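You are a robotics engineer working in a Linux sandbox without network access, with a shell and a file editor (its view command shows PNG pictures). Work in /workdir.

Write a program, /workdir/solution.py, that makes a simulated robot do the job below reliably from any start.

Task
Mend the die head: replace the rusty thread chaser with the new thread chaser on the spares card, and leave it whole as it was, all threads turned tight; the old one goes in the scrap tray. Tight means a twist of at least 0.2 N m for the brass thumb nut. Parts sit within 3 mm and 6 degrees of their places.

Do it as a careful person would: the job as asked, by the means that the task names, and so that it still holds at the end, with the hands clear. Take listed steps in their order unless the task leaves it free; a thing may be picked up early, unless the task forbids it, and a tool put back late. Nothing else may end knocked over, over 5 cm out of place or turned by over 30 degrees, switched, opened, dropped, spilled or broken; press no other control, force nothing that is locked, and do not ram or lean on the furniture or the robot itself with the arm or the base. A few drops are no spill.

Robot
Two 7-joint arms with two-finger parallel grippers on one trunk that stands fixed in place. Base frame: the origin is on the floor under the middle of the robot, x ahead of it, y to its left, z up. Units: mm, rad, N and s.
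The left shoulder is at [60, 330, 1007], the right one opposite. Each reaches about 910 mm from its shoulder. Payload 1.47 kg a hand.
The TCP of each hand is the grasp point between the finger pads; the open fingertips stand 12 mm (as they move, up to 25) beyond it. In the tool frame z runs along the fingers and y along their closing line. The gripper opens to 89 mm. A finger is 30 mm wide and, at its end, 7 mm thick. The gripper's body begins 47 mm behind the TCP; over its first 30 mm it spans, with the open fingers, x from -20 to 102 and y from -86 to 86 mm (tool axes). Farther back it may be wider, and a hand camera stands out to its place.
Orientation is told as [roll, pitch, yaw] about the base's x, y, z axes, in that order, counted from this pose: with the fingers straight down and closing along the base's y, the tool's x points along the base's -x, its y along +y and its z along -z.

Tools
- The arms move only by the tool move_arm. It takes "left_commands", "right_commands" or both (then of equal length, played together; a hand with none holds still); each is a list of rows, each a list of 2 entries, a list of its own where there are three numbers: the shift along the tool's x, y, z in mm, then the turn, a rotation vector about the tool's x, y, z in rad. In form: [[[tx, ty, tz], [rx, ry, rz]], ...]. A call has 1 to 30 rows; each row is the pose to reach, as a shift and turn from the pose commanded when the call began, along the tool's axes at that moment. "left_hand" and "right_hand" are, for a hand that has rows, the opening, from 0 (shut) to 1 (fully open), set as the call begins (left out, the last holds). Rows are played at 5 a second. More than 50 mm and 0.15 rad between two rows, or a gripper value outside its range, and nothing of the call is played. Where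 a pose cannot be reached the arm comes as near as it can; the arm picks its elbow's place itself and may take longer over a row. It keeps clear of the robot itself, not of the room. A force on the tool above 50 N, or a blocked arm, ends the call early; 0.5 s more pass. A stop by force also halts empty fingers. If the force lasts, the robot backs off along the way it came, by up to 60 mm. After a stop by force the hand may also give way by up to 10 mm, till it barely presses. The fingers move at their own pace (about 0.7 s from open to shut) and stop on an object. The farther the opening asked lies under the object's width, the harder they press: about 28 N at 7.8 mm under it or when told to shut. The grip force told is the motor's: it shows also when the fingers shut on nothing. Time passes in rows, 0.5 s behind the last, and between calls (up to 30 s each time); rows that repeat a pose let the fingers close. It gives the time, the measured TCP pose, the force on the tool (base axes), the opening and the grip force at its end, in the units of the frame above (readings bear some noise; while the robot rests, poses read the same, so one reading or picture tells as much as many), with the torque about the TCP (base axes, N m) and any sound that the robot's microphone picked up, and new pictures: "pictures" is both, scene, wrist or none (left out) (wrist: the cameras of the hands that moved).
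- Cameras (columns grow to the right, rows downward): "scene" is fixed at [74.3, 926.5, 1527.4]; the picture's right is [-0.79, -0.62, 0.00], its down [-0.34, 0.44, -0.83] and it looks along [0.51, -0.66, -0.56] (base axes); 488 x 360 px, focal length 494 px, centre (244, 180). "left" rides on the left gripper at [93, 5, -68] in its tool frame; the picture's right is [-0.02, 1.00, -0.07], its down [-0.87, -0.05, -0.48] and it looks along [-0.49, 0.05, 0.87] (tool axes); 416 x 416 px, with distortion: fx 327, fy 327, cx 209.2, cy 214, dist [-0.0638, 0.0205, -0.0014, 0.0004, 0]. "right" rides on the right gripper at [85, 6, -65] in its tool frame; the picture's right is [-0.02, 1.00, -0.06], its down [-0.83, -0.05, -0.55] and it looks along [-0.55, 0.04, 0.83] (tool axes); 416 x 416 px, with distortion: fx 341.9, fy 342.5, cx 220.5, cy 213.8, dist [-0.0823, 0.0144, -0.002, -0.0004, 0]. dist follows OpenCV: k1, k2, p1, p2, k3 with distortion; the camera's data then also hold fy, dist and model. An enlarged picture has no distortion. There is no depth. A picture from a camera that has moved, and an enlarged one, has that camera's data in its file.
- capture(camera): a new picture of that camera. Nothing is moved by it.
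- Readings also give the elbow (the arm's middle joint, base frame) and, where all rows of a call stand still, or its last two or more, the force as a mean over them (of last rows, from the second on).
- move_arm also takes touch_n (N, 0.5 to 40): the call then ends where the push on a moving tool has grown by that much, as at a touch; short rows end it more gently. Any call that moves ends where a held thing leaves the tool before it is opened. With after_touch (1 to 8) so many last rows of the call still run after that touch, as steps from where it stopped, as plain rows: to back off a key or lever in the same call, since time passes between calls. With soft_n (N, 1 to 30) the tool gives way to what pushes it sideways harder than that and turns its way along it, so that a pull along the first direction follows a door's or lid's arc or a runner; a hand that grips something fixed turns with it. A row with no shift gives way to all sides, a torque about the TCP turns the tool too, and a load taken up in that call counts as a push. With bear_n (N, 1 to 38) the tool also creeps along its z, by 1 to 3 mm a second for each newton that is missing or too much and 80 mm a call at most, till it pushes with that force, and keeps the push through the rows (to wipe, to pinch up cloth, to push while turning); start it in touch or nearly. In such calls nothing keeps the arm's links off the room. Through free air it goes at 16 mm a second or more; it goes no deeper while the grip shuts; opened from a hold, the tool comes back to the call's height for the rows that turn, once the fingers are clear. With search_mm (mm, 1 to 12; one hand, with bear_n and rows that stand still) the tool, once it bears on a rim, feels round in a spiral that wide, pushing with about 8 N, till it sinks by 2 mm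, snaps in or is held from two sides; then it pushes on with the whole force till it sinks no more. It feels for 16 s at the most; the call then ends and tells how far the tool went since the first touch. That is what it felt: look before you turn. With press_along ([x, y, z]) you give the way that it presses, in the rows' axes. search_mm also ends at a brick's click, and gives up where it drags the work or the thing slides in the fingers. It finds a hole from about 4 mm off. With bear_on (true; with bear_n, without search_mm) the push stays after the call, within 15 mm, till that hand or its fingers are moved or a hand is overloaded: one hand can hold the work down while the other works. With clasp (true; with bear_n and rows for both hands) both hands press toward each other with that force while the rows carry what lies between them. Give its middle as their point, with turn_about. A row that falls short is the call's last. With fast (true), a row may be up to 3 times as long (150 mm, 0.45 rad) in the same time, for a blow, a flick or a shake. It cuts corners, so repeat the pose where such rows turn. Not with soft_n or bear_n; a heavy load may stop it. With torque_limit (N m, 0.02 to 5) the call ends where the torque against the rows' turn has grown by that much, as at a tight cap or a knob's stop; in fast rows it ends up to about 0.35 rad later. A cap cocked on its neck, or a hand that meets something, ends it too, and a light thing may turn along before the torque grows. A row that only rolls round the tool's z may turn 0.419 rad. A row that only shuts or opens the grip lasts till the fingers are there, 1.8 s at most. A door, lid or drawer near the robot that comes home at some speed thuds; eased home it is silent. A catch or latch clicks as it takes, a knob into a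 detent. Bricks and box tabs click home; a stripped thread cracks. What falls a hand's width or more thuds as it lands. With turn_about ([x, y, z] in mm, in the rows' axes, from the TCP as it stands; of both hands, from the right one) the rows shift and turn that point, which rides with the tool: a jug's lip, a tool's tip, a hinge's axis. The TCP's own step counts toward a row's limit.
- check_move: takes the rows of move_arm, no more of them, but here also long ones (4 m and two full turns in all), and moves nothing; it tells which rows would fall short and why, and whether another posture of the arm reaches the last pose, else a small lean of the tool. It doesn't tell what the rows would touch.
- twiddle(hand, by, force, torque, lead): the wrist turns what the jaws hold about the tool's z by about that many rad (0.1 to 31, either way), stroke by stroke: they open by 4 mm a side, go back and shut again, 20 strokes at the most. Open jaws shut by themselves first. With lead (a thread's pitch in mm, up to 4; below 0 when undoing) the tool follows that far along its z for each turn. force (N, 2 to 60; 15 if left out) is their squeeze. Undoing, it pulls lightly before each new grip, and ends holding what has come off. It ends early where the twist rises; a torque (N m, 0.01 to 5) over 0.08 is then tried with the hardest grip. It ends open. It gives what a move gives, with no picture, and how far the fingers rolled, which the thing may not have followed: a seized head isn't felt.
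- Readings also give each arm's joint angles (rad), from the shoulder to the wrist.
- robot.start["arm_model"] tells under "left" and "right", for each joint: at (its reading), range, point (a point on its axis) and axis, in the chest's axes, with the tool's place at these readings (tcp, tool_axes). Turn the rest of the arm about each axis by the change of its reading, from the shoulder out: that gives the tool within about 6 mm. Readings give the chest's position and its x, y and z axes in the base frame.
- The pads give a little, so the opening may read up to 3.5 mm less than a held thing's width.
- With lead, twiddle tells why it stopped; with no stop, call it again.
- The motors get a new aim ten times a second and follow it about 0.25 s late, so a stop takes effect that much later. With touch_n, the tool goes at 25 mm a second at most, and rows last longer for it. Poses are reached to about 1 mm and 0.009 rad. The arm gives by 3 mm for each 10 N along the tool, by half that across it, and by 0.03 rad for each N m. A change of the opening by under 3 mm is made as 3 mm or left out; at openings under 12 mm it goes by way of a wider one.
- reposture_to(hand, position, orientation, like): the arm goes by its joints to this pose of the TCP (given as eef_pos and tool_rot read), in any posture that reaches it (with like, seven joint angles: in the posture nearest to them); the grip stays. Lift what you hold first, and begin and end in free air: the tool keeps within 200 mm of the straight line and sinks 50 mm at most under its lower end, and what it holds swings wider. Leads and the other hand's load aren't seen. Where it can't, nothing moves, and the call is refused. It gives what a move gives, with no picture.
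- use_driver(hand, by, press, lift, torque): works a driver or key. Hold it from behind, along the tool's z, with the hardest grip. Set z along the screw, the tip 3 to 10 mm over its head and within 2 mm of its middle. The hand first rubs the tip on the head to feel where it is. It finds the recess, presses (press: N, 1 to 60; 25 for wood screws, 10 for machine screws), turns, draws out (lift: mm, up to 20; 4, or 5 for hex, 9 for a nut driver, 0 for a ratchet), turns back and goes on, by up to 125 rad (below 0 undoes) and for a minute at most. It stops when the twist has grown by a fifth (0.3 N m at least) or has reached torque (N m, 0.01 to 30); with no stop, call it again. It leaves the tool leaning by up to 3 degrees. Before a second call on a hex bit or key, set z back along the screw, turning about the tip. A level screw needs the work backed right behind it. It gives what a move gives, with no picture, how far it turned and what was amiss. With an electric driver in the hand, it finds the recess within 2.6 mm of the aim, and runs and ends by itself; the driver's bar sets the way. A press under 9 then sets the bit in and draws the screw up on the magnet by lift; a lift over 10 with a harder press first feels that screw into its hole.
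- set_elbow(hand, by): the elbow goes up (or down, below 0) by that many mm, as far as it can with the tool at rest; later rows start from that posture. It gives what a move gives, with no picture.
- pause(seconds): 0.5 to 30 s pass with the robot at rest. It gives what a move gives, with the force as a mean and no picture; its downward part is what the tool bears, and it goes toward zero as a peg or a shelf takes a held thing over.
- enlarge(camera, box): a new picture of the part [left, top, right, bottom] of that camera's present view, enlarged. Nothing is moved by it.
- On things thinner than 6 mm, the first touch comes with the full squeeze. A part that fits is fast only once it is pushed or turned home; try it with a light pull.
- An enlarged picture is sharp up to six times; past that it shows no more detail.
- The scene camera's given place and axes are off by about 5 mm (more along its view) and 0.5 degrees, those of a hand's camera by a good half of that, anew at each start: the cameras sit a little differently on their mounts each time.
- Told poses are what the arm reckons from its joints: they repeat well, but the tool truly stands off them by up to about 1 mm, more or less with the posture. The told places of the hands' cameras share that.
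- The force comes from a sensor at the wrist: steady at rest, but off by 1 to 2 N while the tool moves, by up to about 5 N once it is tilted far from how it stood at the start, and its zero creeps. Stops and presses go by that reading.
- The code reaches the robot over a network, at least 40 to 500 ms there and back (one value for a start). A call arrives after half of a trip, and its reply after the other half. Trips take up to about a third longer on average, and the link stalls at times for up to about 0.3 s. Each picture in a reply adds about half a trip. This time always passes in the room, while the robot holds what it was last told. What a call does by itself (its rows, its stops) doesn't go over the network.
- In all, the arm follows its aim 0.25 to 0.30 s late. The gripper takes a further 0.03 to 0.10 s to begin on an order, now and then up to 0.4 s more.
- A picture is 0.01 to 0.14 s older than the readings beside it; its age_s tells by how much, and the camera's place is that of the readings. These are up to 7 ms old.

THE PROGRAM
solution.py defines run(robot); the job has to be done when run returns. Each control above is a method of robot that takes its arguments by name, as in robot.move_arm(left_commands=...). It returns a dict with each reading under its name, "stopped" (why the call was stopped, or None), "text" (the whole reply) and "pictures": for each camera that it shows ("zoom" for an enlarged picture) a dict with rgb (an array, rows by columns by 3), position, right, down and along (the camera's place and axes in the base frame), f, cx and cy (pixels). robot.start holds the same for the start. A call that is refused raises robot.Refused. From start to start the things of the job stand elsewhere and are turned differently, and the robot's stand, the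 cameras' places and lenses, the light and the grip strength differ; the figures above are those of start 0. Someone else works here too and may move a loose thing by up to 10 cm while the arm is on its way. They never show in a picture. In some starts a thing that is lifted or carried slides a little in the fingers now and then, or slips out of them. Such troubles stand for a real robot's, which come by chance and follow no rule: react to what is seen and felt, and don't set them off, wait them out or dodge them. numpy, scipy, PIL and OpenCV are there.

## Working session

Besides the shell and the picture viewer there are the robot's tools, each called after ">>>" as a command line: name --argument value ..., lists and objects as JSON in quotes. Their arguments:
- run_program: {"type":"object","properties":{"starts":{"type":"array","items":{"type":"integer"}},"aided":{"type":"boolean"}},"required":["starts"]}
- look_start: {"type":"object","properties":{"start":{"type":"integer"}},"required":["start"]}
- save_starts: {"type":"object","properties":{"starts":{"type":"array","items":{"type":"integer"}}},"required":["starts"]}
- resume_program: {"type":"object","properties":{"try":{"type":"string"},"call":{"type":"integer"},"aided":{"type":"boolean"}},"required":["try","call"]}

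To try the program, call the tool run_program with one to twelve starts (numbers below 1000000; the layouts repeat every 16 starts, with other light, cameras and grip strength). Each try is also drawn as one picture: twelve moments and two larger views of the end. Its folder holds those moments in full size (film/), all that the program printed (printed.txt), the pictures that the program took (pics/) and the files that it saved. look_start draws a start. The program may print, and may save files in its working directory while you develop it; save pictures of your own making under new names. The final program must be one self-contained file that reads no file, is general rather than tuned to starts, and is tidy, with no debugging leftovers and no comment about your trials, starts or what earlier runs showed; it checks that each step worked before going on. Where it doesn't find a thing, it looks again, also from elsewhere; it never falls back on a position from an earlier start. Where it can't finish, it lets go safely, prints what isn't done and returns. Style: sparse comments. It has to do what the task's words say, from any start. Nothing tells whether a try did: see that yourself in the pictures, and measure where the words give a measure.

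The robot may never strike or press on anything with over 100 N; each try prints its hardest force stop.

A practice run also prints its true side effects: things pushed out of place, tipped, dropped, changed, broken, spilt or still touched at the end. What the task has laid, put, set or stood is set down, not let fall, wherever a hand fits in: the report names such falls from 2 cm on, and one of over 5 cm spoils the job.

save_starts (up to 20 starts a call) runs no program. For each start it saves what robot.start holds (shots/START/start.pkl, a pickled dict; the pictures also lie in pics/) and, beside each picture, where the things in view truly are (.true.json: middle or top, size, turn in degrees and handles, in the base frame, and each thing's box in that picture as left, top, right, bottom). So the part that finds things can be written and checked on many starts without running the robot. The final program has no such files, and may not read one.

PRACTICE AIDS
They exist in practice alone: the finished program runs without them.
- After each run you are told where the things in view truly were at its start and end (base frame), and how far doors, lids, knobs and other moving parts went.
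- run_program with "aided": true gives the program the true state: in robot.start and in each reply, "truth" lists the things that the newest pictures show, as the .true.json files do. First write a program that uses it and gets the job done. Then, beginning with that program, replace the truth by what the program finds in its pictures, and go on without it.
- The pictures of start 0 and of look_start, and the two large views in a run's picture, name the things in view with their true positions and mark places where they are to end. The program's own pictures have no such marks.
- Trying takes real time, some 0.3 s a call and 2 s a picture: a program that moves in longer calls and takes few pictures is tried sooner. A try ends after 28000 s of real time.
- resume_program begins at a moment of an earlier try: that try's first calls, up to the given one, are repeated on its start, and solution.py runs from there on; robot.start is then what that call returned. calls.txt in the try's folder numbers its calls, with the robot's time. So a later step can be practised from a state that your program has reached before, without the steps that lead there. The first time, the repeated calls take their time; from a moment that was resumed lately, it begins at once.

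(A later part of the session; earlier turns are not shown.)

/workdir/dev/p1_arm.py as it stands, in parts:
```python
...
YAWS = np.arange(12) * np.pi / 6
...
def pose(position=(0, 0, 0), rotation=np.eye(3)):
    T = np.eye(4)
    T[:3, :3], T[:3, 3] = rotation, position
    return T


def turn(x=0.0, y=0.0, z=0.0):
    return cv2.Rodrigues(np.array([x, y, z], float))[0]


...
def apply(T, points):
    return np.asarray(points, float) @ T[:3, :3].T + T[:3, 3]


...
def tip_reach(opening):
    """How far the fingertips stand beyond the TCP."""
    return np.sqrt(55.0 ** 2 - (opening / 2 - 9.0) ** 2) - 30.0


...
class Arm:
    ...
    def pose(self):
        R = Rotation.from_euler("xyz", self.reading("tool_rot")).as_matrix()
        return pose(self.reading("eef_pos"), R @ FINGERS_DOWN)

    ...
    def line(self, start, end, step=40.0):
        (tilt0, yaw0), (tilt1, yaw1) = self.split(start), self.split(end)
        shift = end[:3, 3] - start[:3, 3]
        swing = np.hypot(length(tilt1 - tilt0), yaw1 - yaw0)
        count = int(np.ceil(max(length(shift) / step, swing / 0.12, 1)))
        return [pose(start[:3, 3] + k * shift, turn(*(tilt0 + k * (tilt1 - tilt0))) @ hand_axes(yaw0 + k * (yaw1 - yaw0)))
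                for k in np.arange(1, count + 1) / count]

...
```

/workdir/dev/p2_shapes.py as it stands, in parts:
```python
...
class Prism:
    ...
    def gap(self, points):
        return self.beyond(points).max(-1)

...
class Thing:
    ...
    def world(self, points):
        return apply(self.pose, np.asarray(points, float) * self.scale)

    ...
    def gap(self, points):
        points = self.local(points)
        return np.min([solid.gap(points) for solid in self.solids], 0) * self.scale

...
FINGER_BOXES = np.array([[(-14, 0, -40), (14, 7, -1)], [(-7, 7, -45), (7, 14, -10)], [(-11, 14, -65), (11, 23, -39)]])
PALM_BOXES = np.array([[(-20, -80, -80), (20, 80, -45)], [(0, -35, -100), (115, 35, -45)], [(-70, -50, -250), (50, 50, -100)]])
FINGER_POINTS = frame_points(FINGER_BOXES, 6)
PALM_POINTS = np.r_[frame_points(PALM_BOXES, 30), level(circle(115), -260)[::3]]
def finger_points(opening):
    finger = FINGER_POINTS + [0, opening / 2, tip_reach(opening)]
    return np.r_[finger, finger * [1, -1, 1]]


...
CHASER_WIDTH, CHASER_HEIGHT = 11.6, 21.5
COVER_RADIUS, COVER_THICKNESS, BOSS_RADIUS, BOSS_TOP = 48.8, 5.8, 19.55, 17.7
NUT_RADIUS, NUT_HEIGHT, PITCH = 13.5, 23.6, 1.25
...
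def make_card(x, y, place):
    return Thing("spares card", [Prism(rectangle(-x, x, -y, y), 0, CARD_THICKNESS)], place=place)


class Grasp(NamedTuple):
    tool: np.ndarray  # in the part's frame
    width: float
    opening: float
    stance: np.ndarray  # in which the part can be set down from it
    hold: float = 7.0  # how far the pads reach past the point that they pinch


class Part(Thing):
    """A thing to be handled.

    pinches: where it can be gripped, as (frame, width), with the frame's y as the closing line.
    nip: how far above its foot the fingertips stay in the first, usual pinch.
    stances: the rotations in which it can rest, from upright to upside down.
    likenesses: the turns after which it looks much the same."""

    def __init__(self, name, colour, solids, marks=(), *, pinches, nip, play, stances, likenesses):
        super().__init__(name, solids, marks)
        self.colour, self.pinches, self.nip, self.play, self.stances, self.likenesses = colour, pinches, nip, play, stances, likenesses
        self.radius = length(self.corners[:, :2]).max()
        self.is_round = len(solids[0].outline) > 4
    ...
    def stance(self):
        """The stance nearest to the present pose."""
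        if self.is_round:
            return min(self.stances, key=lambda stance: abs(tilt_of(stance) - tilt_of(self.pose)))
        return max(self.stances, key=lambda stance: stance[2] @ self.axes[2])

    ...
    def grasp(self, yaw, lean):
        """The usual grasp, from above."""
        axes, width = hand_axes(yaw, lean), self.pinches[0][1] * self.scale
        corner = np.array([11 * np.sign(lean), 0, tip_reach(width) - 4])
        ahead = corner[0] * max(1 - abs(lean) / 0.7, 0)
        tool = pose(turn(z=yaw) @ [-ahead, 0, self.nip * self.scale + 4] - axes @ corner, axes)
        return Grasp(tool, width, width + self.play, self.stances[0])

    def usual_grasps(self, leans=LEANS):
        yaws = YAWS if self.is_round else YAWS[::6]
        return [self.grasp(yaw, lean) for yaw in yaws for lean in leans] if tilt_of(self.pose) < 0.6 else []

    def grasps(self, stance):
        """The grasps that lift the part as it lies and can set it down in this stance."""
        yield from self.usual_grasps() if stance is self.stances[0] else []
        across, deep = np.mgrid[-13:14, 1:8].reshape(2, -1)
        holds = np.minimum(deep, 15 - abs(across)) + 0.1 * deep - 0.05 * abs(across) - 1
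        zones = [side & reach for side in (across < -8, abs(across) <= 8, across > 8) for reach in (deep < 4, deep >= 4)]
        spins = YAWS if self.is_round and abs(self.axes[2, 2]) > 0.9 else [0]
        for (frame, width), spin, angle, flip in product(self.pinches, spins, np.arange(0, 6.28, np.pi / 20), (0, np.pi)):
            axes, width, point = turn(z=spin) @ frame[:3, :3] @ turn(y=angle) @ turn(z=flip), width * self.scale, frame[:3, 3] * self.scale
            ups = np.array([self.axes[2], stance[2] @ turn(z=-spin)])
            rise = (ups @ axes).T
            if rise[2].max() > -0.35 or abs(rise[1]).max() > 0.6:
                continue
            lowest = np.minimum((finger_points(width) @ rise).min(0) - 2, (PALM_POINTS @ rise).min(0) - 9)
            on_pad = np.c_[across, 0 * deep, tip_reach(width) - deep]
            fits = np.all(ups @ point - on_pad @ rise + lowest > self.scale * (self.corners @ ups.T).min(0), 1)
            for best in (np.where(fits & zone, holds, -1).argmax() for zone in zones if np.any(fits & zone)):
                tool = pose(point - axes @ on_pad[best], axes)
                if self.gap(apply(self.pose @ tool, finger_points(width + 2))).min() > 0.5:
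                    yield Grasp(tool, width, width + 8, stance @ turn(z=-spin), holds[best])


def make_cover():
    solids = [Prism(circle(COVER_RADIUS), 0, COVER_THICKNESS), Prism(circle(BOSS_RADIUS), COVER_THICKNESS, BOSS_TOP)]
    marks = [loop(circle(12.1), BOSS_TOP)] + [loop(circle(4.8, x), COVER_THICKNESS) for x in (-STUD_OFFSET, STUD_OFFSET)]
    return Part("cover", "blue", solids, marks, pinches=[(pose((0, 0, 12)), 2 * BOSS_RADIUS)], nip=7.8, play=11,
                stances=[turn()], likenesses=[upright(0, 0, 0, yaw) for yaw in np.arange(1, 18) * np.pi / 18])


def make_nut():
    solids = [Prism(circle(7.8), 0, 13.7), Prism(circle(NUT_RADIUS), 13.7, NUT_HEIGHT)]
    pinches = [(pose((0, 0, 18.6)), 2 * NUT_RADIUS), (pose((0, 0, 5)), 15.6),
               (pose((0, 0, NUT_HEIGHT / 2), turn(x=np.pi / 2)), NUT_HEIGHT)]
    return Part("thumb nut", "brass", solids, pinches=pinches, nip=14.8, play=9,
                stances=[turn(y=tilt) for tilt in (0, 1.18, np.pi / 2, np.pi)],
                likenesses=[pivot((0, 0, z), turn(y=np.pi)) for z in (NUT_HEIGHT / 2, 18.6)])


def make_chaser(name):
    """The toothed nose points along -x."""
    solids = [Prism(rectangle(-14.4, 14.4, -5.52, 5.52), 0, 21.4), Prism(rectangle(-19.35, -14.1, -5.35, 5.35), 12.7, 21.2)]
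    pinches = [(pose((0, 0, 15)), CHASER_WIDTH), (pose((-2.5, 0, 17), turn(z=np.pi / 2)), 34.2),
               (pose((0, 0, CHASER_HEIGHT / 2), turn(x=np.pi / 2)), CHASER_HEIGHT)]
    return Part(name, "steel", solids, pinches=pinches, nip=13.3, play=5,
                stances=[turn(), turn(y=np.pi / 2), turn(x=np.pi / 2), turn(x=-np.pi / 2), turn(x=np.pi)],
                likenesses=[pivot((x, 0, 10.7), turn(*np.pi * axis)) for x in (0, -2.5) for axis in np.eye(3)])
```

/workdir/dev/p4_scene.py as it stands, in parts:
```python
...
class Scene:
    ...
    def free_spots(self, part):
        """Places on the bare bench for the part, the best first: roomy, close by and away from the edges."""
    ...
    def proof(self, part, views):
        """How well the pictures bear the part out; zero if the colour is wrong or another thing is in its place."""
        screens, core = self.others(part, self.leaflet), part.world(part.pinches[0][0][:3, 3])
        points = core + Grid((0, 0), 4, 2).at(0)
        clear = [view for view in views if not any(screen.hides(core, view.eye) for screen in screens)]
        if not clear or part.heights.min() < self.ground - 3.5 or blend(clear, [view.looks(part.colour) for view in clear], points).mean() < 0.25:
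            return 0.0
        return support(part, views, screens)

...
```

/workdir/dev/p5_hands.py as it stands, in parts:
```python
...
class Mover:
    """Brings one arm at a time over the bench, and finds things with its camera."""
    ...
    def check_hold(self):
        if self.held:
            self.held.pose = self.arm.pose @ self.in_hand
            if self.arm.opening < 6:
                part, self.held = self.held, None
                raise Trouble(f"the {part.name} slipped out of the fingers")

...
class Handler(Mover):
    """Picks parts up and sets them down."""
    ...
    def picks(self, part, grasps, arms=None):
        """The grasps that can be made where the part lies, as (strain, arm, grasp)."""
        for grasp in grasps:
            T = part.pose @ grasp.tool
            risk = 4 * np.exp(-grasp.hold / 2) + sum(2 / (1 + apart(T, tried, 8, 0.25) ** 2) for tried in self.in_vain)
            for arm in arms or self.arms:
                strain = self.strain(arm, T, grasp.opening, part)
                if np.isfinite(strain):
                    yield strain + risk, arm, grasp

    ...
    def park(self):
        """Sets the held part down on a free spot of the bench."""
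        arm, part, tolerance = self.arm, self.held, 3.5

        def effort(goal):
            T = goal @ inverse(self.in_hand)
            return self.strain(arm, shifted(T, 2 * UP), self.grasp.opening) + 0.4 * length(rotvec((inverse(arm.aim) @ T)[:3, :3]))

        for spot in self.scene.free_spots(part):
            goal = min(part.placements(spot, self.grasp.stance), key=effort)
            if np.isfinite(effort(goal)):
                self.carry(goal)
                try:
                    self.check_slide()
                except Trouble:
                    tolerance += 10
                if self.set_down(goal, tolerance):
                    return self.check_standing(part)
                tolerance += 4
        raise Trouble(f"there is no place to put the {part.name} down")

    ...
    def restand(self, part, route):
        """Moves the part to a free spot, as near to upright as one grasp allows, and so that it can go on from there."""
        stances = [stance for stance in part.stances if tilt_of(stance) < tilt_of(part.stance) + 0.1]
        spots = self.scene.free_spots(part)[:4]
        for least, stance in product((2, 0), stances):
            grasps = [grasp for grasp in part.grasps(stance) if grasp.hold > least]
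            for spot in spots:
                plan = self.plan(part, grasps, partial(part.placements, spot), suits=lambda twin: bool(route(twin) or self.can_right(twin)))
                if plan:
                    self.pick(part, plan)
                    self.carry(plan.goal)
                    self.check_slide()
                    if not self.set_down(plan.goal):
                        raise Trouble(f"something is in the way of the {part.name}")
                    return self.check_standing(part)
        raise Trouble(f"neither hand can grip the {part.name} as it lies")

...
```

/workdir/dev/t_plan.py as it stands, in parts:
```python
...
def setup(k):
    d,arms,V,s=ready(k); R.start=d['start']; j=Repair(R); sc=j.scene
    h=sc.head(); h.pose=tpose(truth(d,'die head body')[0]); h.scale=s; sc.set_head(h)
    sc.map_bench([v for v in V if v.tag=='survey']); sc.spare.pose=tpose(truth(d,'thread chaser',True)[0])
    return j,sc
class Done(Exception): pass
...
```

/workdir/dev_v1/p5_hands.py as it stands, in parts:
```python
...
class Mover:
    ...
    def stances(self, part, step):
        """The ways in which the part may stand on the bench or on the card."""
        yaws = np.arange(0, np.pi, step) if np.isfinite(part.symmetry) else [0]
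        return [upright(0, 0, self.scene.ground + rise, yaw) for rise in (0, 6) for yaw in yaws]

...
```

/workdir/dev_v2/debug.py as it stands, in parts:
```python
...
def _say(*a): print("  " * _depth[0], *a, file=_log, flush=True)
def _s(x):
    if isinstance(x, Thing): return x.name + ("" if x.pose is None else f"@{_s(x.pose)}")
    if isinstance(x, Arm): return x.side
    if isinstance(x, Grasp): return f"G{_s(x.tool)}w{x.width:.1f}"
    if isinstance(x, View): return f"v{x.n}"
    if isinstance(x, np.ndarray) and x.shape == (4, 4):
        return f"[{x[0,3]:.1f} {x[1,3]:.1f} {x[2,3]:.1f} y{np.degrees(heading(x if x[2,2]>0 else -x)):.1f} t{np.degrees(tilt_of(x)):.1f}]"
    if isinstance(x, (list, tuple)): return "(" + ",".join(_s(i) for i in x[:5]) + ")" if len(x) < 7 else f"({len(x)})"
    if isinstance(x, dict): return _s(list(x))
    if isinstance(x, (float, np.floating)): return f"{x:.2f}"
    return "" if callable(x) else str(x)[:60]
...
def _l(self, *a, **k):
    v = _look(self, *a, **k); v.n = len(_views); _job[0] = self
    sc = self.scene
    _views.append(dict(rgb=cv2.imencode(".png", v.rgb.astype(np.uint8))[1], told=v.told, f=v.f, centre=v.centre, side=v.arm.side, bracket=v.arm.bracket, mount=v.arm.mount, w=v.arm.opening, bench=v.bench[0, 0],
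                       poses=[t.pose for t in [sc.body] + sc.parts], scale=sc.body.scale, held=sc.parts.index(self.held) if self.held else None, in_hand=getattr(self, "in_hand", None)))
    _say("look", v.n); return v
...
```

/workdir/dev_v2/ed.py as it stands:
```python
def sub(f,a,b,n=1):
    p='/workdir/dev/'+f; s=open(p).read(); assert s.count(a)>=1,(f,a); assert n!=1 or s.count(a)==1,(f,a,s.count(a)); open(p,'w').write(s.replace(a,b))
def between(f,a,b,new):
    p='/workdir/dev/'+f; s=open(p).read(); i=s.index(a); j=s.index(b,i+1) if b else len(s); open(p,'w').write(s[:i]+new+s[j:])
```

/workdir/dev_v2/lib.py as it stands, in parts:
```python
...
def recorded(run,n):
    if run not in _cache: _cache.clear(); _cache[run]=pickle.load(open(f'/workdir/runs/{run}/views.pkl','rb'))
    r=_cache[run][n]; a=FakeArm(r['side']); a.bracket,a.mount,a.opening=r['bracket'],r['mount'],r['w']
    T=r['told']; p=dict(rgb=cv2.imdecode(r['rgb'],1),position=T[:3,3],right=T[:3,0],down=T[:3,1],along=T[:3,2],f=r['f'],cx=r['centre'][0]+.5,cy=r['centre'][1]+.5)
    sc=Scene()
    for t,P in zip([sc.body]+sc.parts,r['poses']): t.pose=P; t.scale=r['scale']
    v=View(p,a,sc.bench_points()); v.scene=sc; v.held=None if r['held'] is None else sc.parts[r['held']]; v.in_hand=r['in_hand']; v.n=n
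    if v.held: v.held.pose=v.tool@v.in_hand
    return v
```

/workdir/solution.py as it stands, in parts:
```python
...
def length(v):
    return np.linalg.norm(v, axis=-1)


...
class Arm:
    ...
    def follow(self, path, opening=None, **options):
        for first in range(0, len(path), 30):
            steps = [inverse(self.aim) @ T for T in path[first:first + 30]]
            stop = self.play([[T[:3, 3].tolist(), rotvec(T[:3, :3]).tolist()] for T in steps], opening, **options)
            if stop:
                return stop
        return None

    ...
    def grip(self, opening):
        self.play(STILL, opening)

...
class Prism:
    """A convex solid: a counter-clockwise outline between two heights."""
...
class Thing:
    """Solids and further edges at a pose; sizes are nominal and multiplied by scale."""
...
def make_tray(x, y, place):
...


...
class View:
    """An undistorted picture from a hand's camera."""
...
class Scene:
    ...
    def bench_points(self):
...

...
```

```bash
cd /workdir/dev; export OMP_NUM_THREADS=1; sed -i 's/    return j,sc$/    sc.mounted.remove(sc.cover); return j,sc/' t_plan.py; (timeout 550 python3 t_plan.py 0 12 0 3 > /tmp/a.txt 2>&1 &  timeout 550 python3 t_plan.py 1 12 7 8 > /tmp/b.txt 2>&1; wait); cat /tmp/a.txt /tmp/b.txt
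```

```text
0 mb nut st 3 [615. -32.] gap 35 ['l w16 h2.1 t0.5>1.1 ->1.6', 'r w27 h5.2 t1.1>0.5 ->0.0'] 1s
0 chaser st 4 [687. 198.] gap 38 ['FAIL'] 6s
0 mb nut st 3 [752.  17.] gap 2 ['r w16 h2.1 t0.5>1.1 ->1.6', 'r w27 h5.6 t0.5>1.1 ->0.0'] 1s
0 chaser st 1 [758.  71.] gap 2 ['l w21 h2.3 t0.5>0.5 ->1.6', 'r w12 h5.4 t0.5>1.1 ->0.0'] 0s
0 mb nut st 1 [650. 196.] gap 30 ['l w27 h2.3 t0.1>1.1 ->0.0'] 0s
0 chaser st 4 [547. 154.] gap 46 ['FAIL'] 8s
0 mb nut st 2 [713. 133.] gap 1 ['l w27 h6.7 t0.2>0.2 ->1.2', 'l w27 h6.7 t0.2>0.9 ->0.0'] 0s
0 chaser st 3 [591. 104.] gap 1 ['FAIL'] 3s
0 mb nut st 2 [579. 217.] gap 5 ['l w27 h5.6 t0.5>1.1 ->0.0'] 0s
0 chaser st 2 [750. 201.] gap 2 ['FAIL'] 1s
0 mb nut st 0 [677. 162.] gap 2 [] 0s
0 chaser st 2 [653. 187.] gap 0 ['FAIL'] 3s
3 mb nut st 2 [651.  45.] gap 18 ['l w22 h2.3 t0.0>0.4 ->1.2', 'l w26 h6.7 t0.1>1.1 ->0.0'] 0s
3 chaser st 2 [586.  62.] gap 9 ['FAIL'] 6s
3 mb nut st 0 [606. 170.] gap 2 [] 0s
3 chaser st 2 [737.  -5.] gap 3 ['FAIL'] 1s
3 mb nut st 0 [659.  51.] gap 9 [] 0s
3 chaser st 2 [602. 228.] gap 35 ['FAIL'] 5s
3 mb nut st 2 [735. 140.] gap 3 ['FAIL'] 1s
3 chaser st 2 [625.  58.] gap 0 ['FAIL'] 2s
3 mb nut st 1 [655. 243.] gap 38 ['l w26 h5.2 t0.2>0.9 ->0.0'] 0s
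3 chaser st 4 [707.  51.] gap 7 ['FAIL'] 2s
3 mb nut st 2 [742.  36.] gap 3 ['l w15 h3.0 t0.3>0.3 ->1.6', 'r w26 h5.1 t1.1>0.5 ->0.0'] 0s
3 chaser st 0 [697.  53.] gap 3 [] 0s
7 mb nut st 1 [ 758. -128.] gap 9 ['r w23 h2.3 t0.4>0.4 ->1.2', 'l w27 h5.2 t0.1>1.1 ->0.0'] 0s
7 chaser st 1 [574. -90.] gap 26 ['r w12 h5.4 t1.1>0.5 ->0.0'] 0s
7 mb nut st 2 [764. -43.] gap 1 ['l w23 h0.6 t0.8>0.9 ->1.2', 'l w27 h5.2 t0.1>1.1 ->0.0'] 1s
7 chaser st 2 [690.  42.] gap 0 ['FAIL'] 2s
7 mb nut st 3 [ 730. -119.] gap 15 ['r w15 h5.2 t0.0>0.0 ->3.1', 'r w15 h2.1 t0.5>1.1 ->1.6', 'l w27 h5.6 t0.5>1.1 ->0.0'] 3s
7 chaser st 1 [755.  57.] gap 21 ['l w12 h5.4 t0.5>1.1 ->0.0'] 0s
7 mb nut st 2 [676.  43.] gap 3 ['l w23 h2.3 t0.0>0.4 ->1.2', 'l w27 h2.3 t0.1>1.1 ->0.0'] 0s
7 chaser st 0 [652.  37.] gap 1 [] 0s
7 mb nut st 0 [581.  50.] gap 34 [] 0s
7 chaser st 2 [589.  16.] gap 5 ['FAIL'] 4s
7 mb nut st 0 [ 781. -101.] gap 3 [] 0s
7 chaser st 2 [782. -29.] gap 2 ['FAIL'] 1s
8 mb nut st 0 [766. -20.] gap 16 [] 0s
8 chaser st 3 [635. 178.] gap 46 ['FAIL'] 5s
8 mb nut st 2 [719. 124.] gap 1 ['l w23 h2.3 t0.0>0.4 ->1.2', 'l w27 h2.3 t0.1>1.1 ->0.0'] 0s
8 chaser st 2 [634. -30.] gap 3 ['r w34 h0.6 t1.1>0.5 ->0.0'] 0s
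8 mb nut st 3 [680. -30.] gap 19 ['r w15 h5.2 t0.0>0.0 ->3.1', 'l w15 h5.2 t0.0>0.0 ->3.1', 'l w15 h5.2 t0.0>0.0 ->3.1', 'l w15 h5.2 t0.0>0.0 ->3.1'] 12s
8 chaser st 2 [775.  29.] gap 7 ['FAIL'] 1s
8 mb nut st 3 [684. -48.] gap 2 ['r w15 h2.1 t0.5>1.1 ->1.6', 'l w27 h5.6 t0.5>1.1 ->0.0'] 1s
8 chaser st 0 [589.  11.] gap 1 [] 0s
8 mb nut st 1 [546. 159.] gap 42 ['l w27 h5.2 t0.1>1.1 ->0.0'] 0s
8 chaser st 3 [575. 102.] gap 23 ['l w34 h0.6 t1.1>0.5 ->0.0'] 2s
8 mb nut st 0 [659.  -5.] gap 2 [] 0s
8 chaser st 2 [749. 169.] gap 2 ['FAIL'] 2s
```

```bash
cd /workdir/dev; export OMP_NUM_THREADS=1; cat > e1.py <<'E'
from ed import *
between('p2_shapes.py','    def grasps(self, stance):','def make_cover','''    def grasps(self, stance):
        """The grasps that lift the part as it lies and can set it down in this stance."""
        yield from self.usual_grasps() if stance is self.stances[0] else []
        spins = YAWS if self.is_round and abs(self.axes[2, 2]) > 0.9 else [0]
        for pinch, spin, angle, flip in product(self.pinches, spins, np.arange(0, 6.28, np.pi / 20), (0, np.pi)):
            axes = turn(z=spin) @ pinch.axes @ turn(y=angle) @ turn(z=flip)
            yield from self.grasps_along(pinch, axes, stance @ turn(z=-spin))

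    def grasps_along(self, pinch, axes, stance):
        """With these tool axes: the grasp that holds best, and those that take least room on one side or another."""
        ups = np.array([self.axes[2], stance[2]])
        rise, width, point = (ups @ axes).T, pinch.width * self.scale, pinch.point * self.scale
        if rise[2].max() > -0.35 or abs(rise[1]).max() > 0.6:
            return
        across, deep = np.mgrid[-24:25:1.5, -8:11].reshape(2, -1)
        on_pad, face = np.c_[across, 0 * deep, tip_reach(width) - deep], pinch.face @ axes
        covered = np.minimum(deep[:, None] - face[:, 2], 15 - abs(across[:, None] + face[:, 0])) - 1
        holds = np.sort(np.clip(covered, 0, 6))[:, -4:].mean(1)
        lowest = np.minimum((finger_points(width) @ rise).min(0) - 2, (PALM_POINTS @ rise).min(0) - 7)
        holds *= np.all(ups @ point - on_pad @ rise + lowest > self.scale * (self.corners @ ups.T).min(0), 1)
        merit = np.where(holds > np.clip(0.8 * holds.max(), 0.8, 2.2), holds - 0.03 * (abs(across) + deep), -np.inf)
        for best in {np.argmax(merit + side * across - lift * deep) for side in (0, -2, 2) for lift in (0, 2)}:
            tool = pose(point - axes @ on_pad[best], axes)
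            if np.isfinite(merit[best]) and self.gap(apply(self.pose @ tool, finger_points(width + 2))).min() > 0.5:
                yield Grasp(tool, width, width + 8, stance, holds[best])


''')
sub('p2_shapes.py','''class Part(Thing):''','''class Pinch:
    """A pair of faces to grip: the point between them, axes with y as the closing line, their distance and half their size."""

    def __init__(self, point, axes, width, half):
        self.point, self.axes, self.width = np.array(point, float), axes, width
        self.face = np.array(list(product(*(np.linspace(-h, h, int(0.8 * h) + 1) for h in half)))) @ axes[:, ::2].T


class Part(Thing):''')
sub('p2_shapes.py','''    pinches: where it can be gripped, as (frame, width), with the frame's y as the closing line.
    nip: how far above its foot the fingertips stay in the first, usual pinch.''','''    pinches: where it can be gripped; the first is the usual one.
    nip, play: how far above its foot the fingertips stay then, and how much wider than the part they open.''')
sub('p2_shapes.py','self.pinches[0][1] * self.scale','self.pinches[0].width * self.scale')
sub('p4_scene.py','part.world(part.pinches[0][0][:3, 3])','part.world(part.pinches[0].point)')
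sub('p2_shapes.py','pinches=[(pose((0, 0, 12)), 2 * BOSS_RADIUS)]','pinches=[Pinch((0, 0, 12), turn(), 2 * BOSS_RADIUS, (0, 5))]')
between('p2_shapes.py','    pinches = [(pose((0, 0, 18.6))','    return Part("thumb','''    pinches = [Pinch((0, 0, 18.6), turn(), 2 * NUT_RADIUS, (0, 4)), Pinch((0, 0, 6), turn(), 15.6, (0, 5)),
               Pinch((0, 0, NUT_HEIGHT / 2), turn(x=np.pi / 2), NUT_HEIGHT, (2.5, 2.5))]
''')
between('p2_shapes.py','    pinches = [(pose((0, 0, 15))','    return Part(name','''    pinches = [Pinch((0, 0, 12), turn(), CHASER_WIDTH, (12, 7.5)), Pinch((-2.5, 0, 16.5), turn(z=np.pi / 2), 34.2, (4, 3)),
               Pinch((0, 0, CHASER_HEIGHT / 2), turn(x=np.pi / 2), CHASER_HEIGHT, (12, 4))]
''')
sub('p2_shapes.py','hold: float = 7.0  # how far the pads reach past the point that they pinch','hold: float = 6.0  # how far the pads reach over what they pinch')
sub('p2_shapes.py','''PALM_BOXES = np.array([[(-20, -80, -80), (20, 80, -45)], [(0, -35, -100), (115, 35, -45)], [(-70, -50, -250), (50, 50, -100)]])''',
'''PALM_BOXES = np.array([[(-20, -80, -80), (20, 80, -45)], [(0, -35, -77), (103, 35, -47)], [(0, -35, -105), (118, 35, -77)],
                       [(-70, -50, -250), (50, 50, -100)]])''')
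sub('p5_hands.py','self.scene.free_spots(part)[:4]','self.scene.free_spots(part)')
E
python3 e1.py;  (timeout 550 python3 t_plan.py 0 12 0 3 > /tmp/a.txt 2>&1 &  timeout 550 python3 t_plan.py 1 12 7 8 > /tmp/b.txt 2>&1; wait); cat /tmp/a.txt /tmp/b.txt | grep -v '\[\]'
```

```text
0 mb nut st 3 [615. -32.] gap 35 ['r w16 h3.0 t0.6>0.9 ->1.6', 'r w27 h5.4 t0.5>1.1 ->0.0'] 2s
0 chaser st 4 [687. 198.] gap 38 ['l w12 h6.0 t0.9>0.6 ->1.6', 'l w12 h6.0 t0.5>1.1 ->0.0'] 0s
0 mb nut st 3 [752.  17.] gap 2 ['l w16 h2.4 t0.5>1.1 ->1.6', 'r w27 h5.4 t0.5>1.1 ->0.0'] 1s
0 chaser st 1 [758.  71.] gap 2 ['l w21 h6.0 t0.2>0.2 ->1.6', 'l w12 h2.2 t0.9>0.6 ->0.0'] 0s
0 mb nut st 1 [650. 196.] gap 30 ['l w27 h2.2 t0.1>1.1 ->0.0'] 0s
0 chaser st 4 [547. 154.] gap 46 ['l w12 h6.0 t0.0>0.0 ->3.1', 'l w12 h6.0 t0.6>0.9 ->1.6', 'l w12 h6.0 t0.6>0.9 ->0.0'] 1s
0 mb nut st 2 [713. 133.] gap 1 ['l w27 h6.0 t0.0>0.4 ->1.2', 'l w27 h2.3 t0.6>0.6 ->0.0'] 0s
0 chaser st 3 [591. 104.] gap 1 ['l w21 h2.2 t0.0>0.0 ->1.6', 'r w34 h3.6 t1.1>0.5 ->0.0'] 1s
0 mb nut st 2 [579. 217.] gap 5 ['l w27 h4.7 t0.6>0.9 ->0.0'] 0s
0 chaser st 2 [750. 201.] gap 2 ['l w21 h2.2 t0.0>0.0 ->1.6', 'l w34 h2.3 t1.1>0.5 ->0.0'] 0s
0 chaser st 2 [653. 187.] gap 0 ['l w34 h2.8 t0.0>0.0 ->1.6', 'r w34 h3.6 t1.1>0.5 ->0.0'] 1s
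3 mb nut st 2 [651.  45.] gap 18 ['l w22 h3.9 t0.0>0.4 ->1.2', 'l w26 h6.0 t0.1>1.1 ->0.0'] 0s
3 chaser st 2 [586.  62.] gap 9 ['l w32 h2.6 t1.1>0.5 ->0.0'] 0s
3 chaser st 2 [737.  -5.] gap 3 ['l w20 h4.2 t0.3>0.3 ->1.6', 'l w32 h3.1 t1.1>0.5 ->0.0'] 2s
3 chaser st 2 [602. 228.] gap 35 ['l w32 h5.6 t0.0>0.0 ->1.6', 'l w32 h3.1 t1.1>0.5 ->0.0'] 1s
3 mb nut st 2 [735. 140.] gap 3 ['FAIL'] 4s
3 chaser st 2 [625.  58.] gap 0 ['r w20 h3.5 t1.1>0.5 ->1.6', 'l w11 h2.4 t0.9>0.6 ->0.0'] 0s
3 mb nut st 1 [655. 243.] gap 38 ['l w26 h5.1 t0.4>0.8 ->0.0'] 0s
3 chaser st 4 [707.  51.] gap 7 ['l w11 h3.5 t0.0>0.0 ->3.1', 'l w11 h2.6 t0.9>0.6 ->1.6', 'l w11 h5.4 t0.5>1.1 ->0.0'] 1s
3 mb nut st 2 [742.  36.] gap 3 ['l w15 h3.1 t0.3>0.3 ->1.6', 'r w26 h5.3 t1.1>0.5 ->0.0'] 1s
7 mb nut st 1 [ 758. -128.] gap 9 ['r w27 h3.0 t0.2>0.2 ->1.2', 'l w27 h3.0 t0.1>1.1 ->0.0'] 0s
7 chaser st 1 [574. -90.] gap 26 ['r w12 h6.0 t0.9>0.6 ->0.0'] 0s
7 mb nut st 2 [764. -43.] gap 1 ['r w15 h2.6 t0.3>0.3 ->1.6', 'l w27 h3.0 t0.0>0.4 ->1.2', 'l w27 h3.0 t0.1>1.1 ->0.0'] 1s
7 chaser st 2 [690.  42.] gap 0 ['l w21 h6.0 t0.0>0.0 ->1.6', 'l w34 h3.1 t1.1>0.5 ->0.0'] 1s
7 mb nut st 3 [ 730. -119.] gap 15 ['r w15 h3.5 t0.0>0.0 ->3.1', 'r w15 h3.0 t0.6>0.9 ->1.6', 'l w27 h4.8 t0.5>1.1 ->0.0'] 5s
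7 chaser st 1 [755.  57.] gap 21 ['l w12 h6.0 t0.6>0.9 ->0.0'] 0s
7 mb nut st 2 [676.  43.] gap 3 ['l w23 h3.9 t0.0>0.4 ->1.2', 'l w27 h3.0 t0.1>1.1 ->0.0'] 0s
7 chaser st 2 [589.  16.] gap 5 ['l w21 h2.2 t0.0>0.0 ->1.6', 'l w34 h3.1 t1.1>0.5 ->0.0'] 1s
7 chaser st 2 [782. -29.] gap 2 ['r w34 h2.4 t0.3>0.3 ->1.6', 'r w34 h3.1 t1.1>0.5 ->0.0'] 1s
8 chaser st 3 [635. 178.] gap 46 ['l w21 h3.5 t0.6>0.9 ->1.6', 'l w11 h6.0 t0.6>0.9 ->0.0'] 0s
8 mb nut st 2 [719. 124.] gap 1 ['l w23 h3.9 t0.0>0.4 ->1.2', 'l w27 h3.0 t0.1>1.1 ->0.0'] 0s
8 chaser st 2 [634. -30.] gap 3 ['r w34 h2.3 t1.1>0.5 ->0.0'] 0s
8 mb nut st 3 [680. -30.] gap 19 ['l w15 h3.0 t0.6>0.9 ->1.6', 'l w27 h4.8 t0.5>1.1 ->0.0'] 2s
8 chaser st 2 [775.  29.] gap 7 ['l w34 h2.4 t0.3>0.3 ->1.6', 'r w34 h2.6 t1.1>0.5 ->0.0'] 1s
8 mb nut st 3 [684. -48.] gap 2 ['l w15 h3.0 t0.6>0.9 ->1.6', 'l w27 h4.8 t0.5>1.1 ->0.0'] 2s
8 mb nut st 1 [546. 159.] gap 42 ['l w27 h4.8 t0.1>1.1 ->0.0'] 0s
8 chaser st 3 [575. 102.] gap 23 ['l w34 h3.1 t1.1>0.5 ->0.0'] 0s
8 chaser st 2 [749. 169.] gap 2 ['l w21 h2.2 t0.0>0.0 ->1.6', 'l w34 h3.1 t1.1>0.5 ->0.0'] 0s
```

```bash
cd /workdir/dev; export OMP_NUM_THREADS=1; python3 - <<'E'
from ed import *
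sub('p5_hands.py','risk = 4 * np.exp','risk = 8 * np.exp')
sub('debug.py','''if isinstance(x, Grasp): return f"G{_s(x.tool)}w{x.width:.1f}"''','''if isinstance(x, Grasp): return f"G{_s(x.tool)}w{x.width:.1f}h{x.hold:.1f}"''')
sub('debug.py','''scale=sc.body.scale, held''','''flat=[t and (t.name, t.size, t.corners, t.pose) for t in (sc.tray, sc.card, sc.leaflet)], colours=[t.colour for t in sc.parts], scale=sc.body.scale, held''')
sub('lib.py','''    v=View(p,a,sc.bench_points());''','''    if 'flat' in r:
        t,c,l=r['flat']
        if t: sc.tray=make_tray(*t[1][:2]/2,t[3])
        if c: sc.card=make_card(*c[1][:2]/2,c[3])
        if l: sc.leaflet=Thing('leaflet',[Prism(l[2][:4,:2],-20,320)],place=l[3])
        for t,c in zip(sc.parts,r['colours']): t.colour=c
    v=View(p,a,sc.bench_points());''')
E
cat > drops.py <<'E'


# ================= recovery exercise: the hand lets go on purpose =================
_DROP = {"thumb nut": 0.45, "cover": 0.3, "rusty thread chaser": 0.45, "new thread chaser": 0.7}
_rng = []; _move = Mover.move; _carry = Handler.carry; _armed = [False]
def _c(self, goal):
    if not _rng: _rng.append(np.random.default_rng(int(abs(self.scene.body.position).sum() * 1000)))
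    _armed[0] = self.variety == 0 and _rng[0].random() < _DROP[self.held.name]
    try: return _carry(self, goal)
    finally: _armed[0] = False
def _m(self, path, opening=None, **o):
    if _armed[0] and self.held and len(path) > 4 and length(path[0][:2, 3] - path[-1][:2, 3]) > 20:
        k = int(_rng[0].integers(len(path) - 2)); arm = self.arm; _armed[0] = False
        arm.follow(path[:k + 1]); arm.follow(path[k + 1:k + 3], arm.opening + 14)
        at = (arm.pose @ self.in_hand)[:3, 3] - self.scene.body.position
        print("EXERCISE drop", self.held.name, at.round()); _say("!! EXERCISE", self.held.name, at.round()); arm.grip(0); self.check_hold()
    return _move(self, path, opening, **o)
Handler.carry = _c; Mover.move = _m
E
cat > build.sh <<'E'
#!/bin/bash
cd /workdir; cat dev/p[0-9]_*.py > solution.py; [ "$1" = final ] || cat dev/debug.py >> solution.py; [ "$1" = drops ] && cat dev/drops.py >> solution.py; python3 -m py_compile solution.py && wc -l solution.py
E
./build.sh drops
```

```text
1828 solution.py
```

>>> run_program --starts '[7,8,9,10]'

```text
start 7: the program ran to its end; ended at 1622 s after 864 calls; force stops 0; side effects: none; picture: runs/023_start7/film.png
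truly, at the start (base frame, mm): die head body middle [651.0, -39.0, 767.0], turned -78.0 degrees; thread chaser middle [637.0, -61.0, 773.0], turned -123.0 degrees; thread chaser middle [693.0, -236.0, 748.0], turned -124.0 degrees; die head cover middle [651.0, -39.0, 793.0], turned -78.0 degrees; brass thumb nut middle [643.0, -1.0, 804.0], turned 178.0 degrees; brass thumb nut middle [660.0, -77.0, 802.0], turned 35.0 degrees; rusty thread chaser middle [665.0, -17.0, 773.0], turned 57.0 degrees; scrap tray top [613.0, 252.0, 741.0], turned -109.0 degrees; spares card middle [673.0, -163.0, 740.0], turned -75.0 degrees; leaflet middle [892.0, -37.0, 872.0], turned -86.0 degrees; scrap tray middle [613.0, 252.0, 749.0], turned -109.0 degrees
truly, at the end (base frame, mm): die head body middle [651.0, -39.0, 767.0], turned -78.0 degrees; thread chaser middle [637.0, -61.0, 773.0], turned -123.0 degrees; thread chaser middle [673.0, -53.0, 773.0], turned -33.0 degrees; die head cover middle [651.0, -39.0, 793.0], turned -78.0 degrees; brass thumb nut middle [643.0, -1.0, 801.0], turned 26.0 degrees; brass thumb nut middle [659.0, -77.0, 802.0], turned 104.0 degrees; rusty thread chaser middle [614.0, 253.0, 747.0], turned -60.0 degrees; scrap tray top [613.0, 253.0, 741.0], turned -109.0 degrees; scrap tray middle [613.0, 253.0, 749.0], turned -109.0 degrees; spares card middle [672.0, -170.0, 740.0], turned -72.0 degrees
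EXERCISE drop thumb nut [ -17. -115.   42.]
mishap: the thumb nut slipped out of the fingers
EXERCISE drop cover [-14.  91.  72.]
mishap: the cover slipped out of the fingers
EXERCISE drop rusty thread chaser [-19. 213.  38.]
mishap: the rusty thread chaser slipped out of the fingers
EXERCISE drop new thread chaser [-14. -49.  71.]
mishap: the new thread chaser slipped out of the fingers
mishap: the new thread chaser slipped out of the fingers
EXERCISE drop cover [-1. 10. 72.]
mishap: the cover slipped out of the fingers
done: the die head is mended

start 8: the program ran to its end; ended at 1582 s after 835 calls; force stops 0; side effects: none; picture: runs/023_start8/film.png
truly, at the start (base frame, mm): die head body middle [648.0, 70.0, 761.0], turned -105.0 degrees; thread chaser middle [626.0, 57.0, 766.0], turned -150.0 degrees; thread chaser middle [674.0, 184.0, 741.0], turned 121.0 degrees; die head cover middle [648.0, 70.0, 786.0], turned -105.0 degrees; brass thumb nut middle [659.0, 107.0, 794.0], turned -105.0 degrees; brass thumb nut middle [638.0, 32.0, 794.0], turned -105.0 degrees; scrap tray top [603.0, 322.0, 734.0], turned -74.0 degrees; spares card middle [643.0, -91.0, 733.0], turned -95.0 degrees
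truly, at the end (base frame, mm): die head body middle [648.0, 70.0, 761.0], turned -105.0 degrees; thread chaser middle [671.0, 83.0, 766.0], turned 29.0 degrees; thread chaser middle [636.0, 92.0, 766.0], turned 120.0 degrees; die head cover middle [648.0, 70.0, 786.0], turned -106.0 degrees; brass thumb nut middle [659.0, 107.0, 794.0], turned -130.0 degrees; brass thumb nut middle [638.0, 32.0, 795.0], turned 34.0 degrees; rusty thread chaser middle [603.0, 321.0, 745.0], turned -48.0 degrees; scrap tray top [603.0, 323.0, 734.0], turned -73.0 degrees; scrap tray middle [603.0, 323.0, 743.0], turned -73.0 degrees; spares card middle [642.0, -91.0, 733.0], turned -95.0 degrees
EXERCISE drop thumb nut [-27.  92.  33.]
mishap: the thumb nut slipped out of the fingers
mishap: the thumb nut slipped out of the fingers
mishap: the thumb nut is no longer under the hand
EXERCISE drop cover [  53. -120.   36.]
mishap: the cover slipped out of the fingers
EXERCISE drop rusty thread chaser [-22.  92.  36.]
mishap: the rusty thread chaser slipped out of the fingers
EXERCISE drop new thread chaser [-14.  24.  72.]
mishap: the new thread chaser slipped out of the fingers
EXERCISE drop thumb nut [ 2. 51. 72.]
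mishap: the thumb nut slipped out of the fingers
done: the die head is mended

start 9: the program ran to its end; ended at 1357 s after 707 calls; force stops 0; side effects: none; picture: runs/023_start9/film.png
truly, at the start (base frame, mm): die head body middle [676.0, -2.0, 777.0], turned -160.0 degrees; thread chaser middle [652.0, 8.0, 783.0], turned 155.0 degrees; thread chaser middle [676.0, -233.0, 757.0], turned -156.0 degrees; die head cover middle [676.0, -3.0, 802.0], turned -160.0 degrees; brass thumb nut middle [712.0, 11.0, 811.0], turned -160.0 degrees; brass thumb nut middle [639.0, -16.0, 812.0], turned 123.0 degrees; scrap tray top [672.0, 239.0, 751.0], turned 18.0 degrees; spares card middle [616.0, -165.0, 750.0], turned -69.0 degrees; scrap tray middle [672.0, 239.0, 759.0], turned 18.0 degrees
truly, at the end (base frame, mm): die head body middle [676.0, -2.0, 777.0], turned -160.0 degrees; thread chaser middle [652.0, 9.0, 783.0], turned 155.0 degrees; thread chaser middle [665.0, -26.0, 783.0], turned -115.0 degrees; thread chaser middle [676.0, -233.0, 757.0], turned -156.0 degrees; thread chaser middle [686.0, 21.0, 783.0], turned 65.0 degrees; die head cover middle [618.0, 108.0, 756.0], turned -160.0 degrees; brass thumb nut middle [612.0, -89.0, 758.0], turned -145.0 degrees; brass thumb nut middle [708.0, 105.0, 758.0], turned -73.0 degrees; rusty thread chaser middle [728.0, 158.0, 757.0], turned 32.0 degrees; scrap tray top [672.0, 239.0, 751.0], turned 18.0 degrees; spares card middle [616.0, -165.0, 750.0], turned -69.0 degrees; scrap tray middle [672.0, 239.0, 759.0], turned 18.0 degrees
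mishap: the scrap tray is not where it was
mishap: the scrap tray is not where it was
mishap: the scrap tray is not where it was
mishap: the scrap tray is not where it was
mishap: the scrap tray is not where it was
mishap: the scrap tray is not where it was
mishap: the scrap tray is not where it was
mishap: the scrap tray is not where it was
mishap: the scrap tray is not where it was
stopped, as too many mishaps; not done: scrap the rusty thread chaser, put in the new thread chaser, put the cover back, screw on the first thumb nut, screw on the second thumb nut

start 10: the program ran to its end; ended at 2044 s after 929 calls; force stops 0; side effects: none; picture: runs/023_start10/film.png
truly, at the start (base frame, mm): die head body middle [640.0, -26.0, 767.0], turned -109.0 degrees; thread chaser middle [726.0, 65.0, 748.0], turned -77.0 degrees; die head cover middle [640.0, -26.0, 792.0], turned -109.0 degrees; brass thumb nut middle [653.0, 10.0, 802.0], turned -128.0 degrees; brass thumb nut middle [628.0, -62.0, 800.0], turned -109.0 degrees; scrap tray top [646.0, 174.0, 741.0], turned -58.0 degrees; scrap tray middle [646.0, 174.0, 750.0], turned -58.0 degrees
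truly, at the end (base frame, mm): die head body middle [640.0, -26.0, 767.0], turned -109.0 degrees; thread chaser middle [651.0, -49.0, 773.0], turned -63.0 degrees; thread chaser middle [663.0, -14.0, 773.0], turned 26.0 degrees; die head cover middle [640.0, -25.0, 792.0], turned 72.0 degrees; brass thumb nut middle [653.0, 10.0, 800.0], turned -45.0 degrees; brass thumb nut middle [628.0, -62.0, 801.0], turned -100.0 degrees; scrap tray top [646.0, 174.0, 741.0], turned -58.0 degrees; spares card middle [622.0, -258.0, 741.0], turned -39.0 degrees; scrap tray middle [646.0, 174.0, 750.0], turned -58.0 degrees
EXERCISE drop thumb nut [ 25. -76.  50.]
mishap: the thumb nut slipped out of the fingers
mishap: the thumb nut is not where it was
EXERCISE drop rusty thread chaser [ 11. 160.  39.]
mishap: the rusty thread chaser slipped out of the fingers
EXERCISE drop cover [ -8. -27.  71.]
mishap: the cover slipped out of the fingers
mishap: the fingers missed the cover
mishap: the thumb nut is not where it was
done: the die head is mended
```

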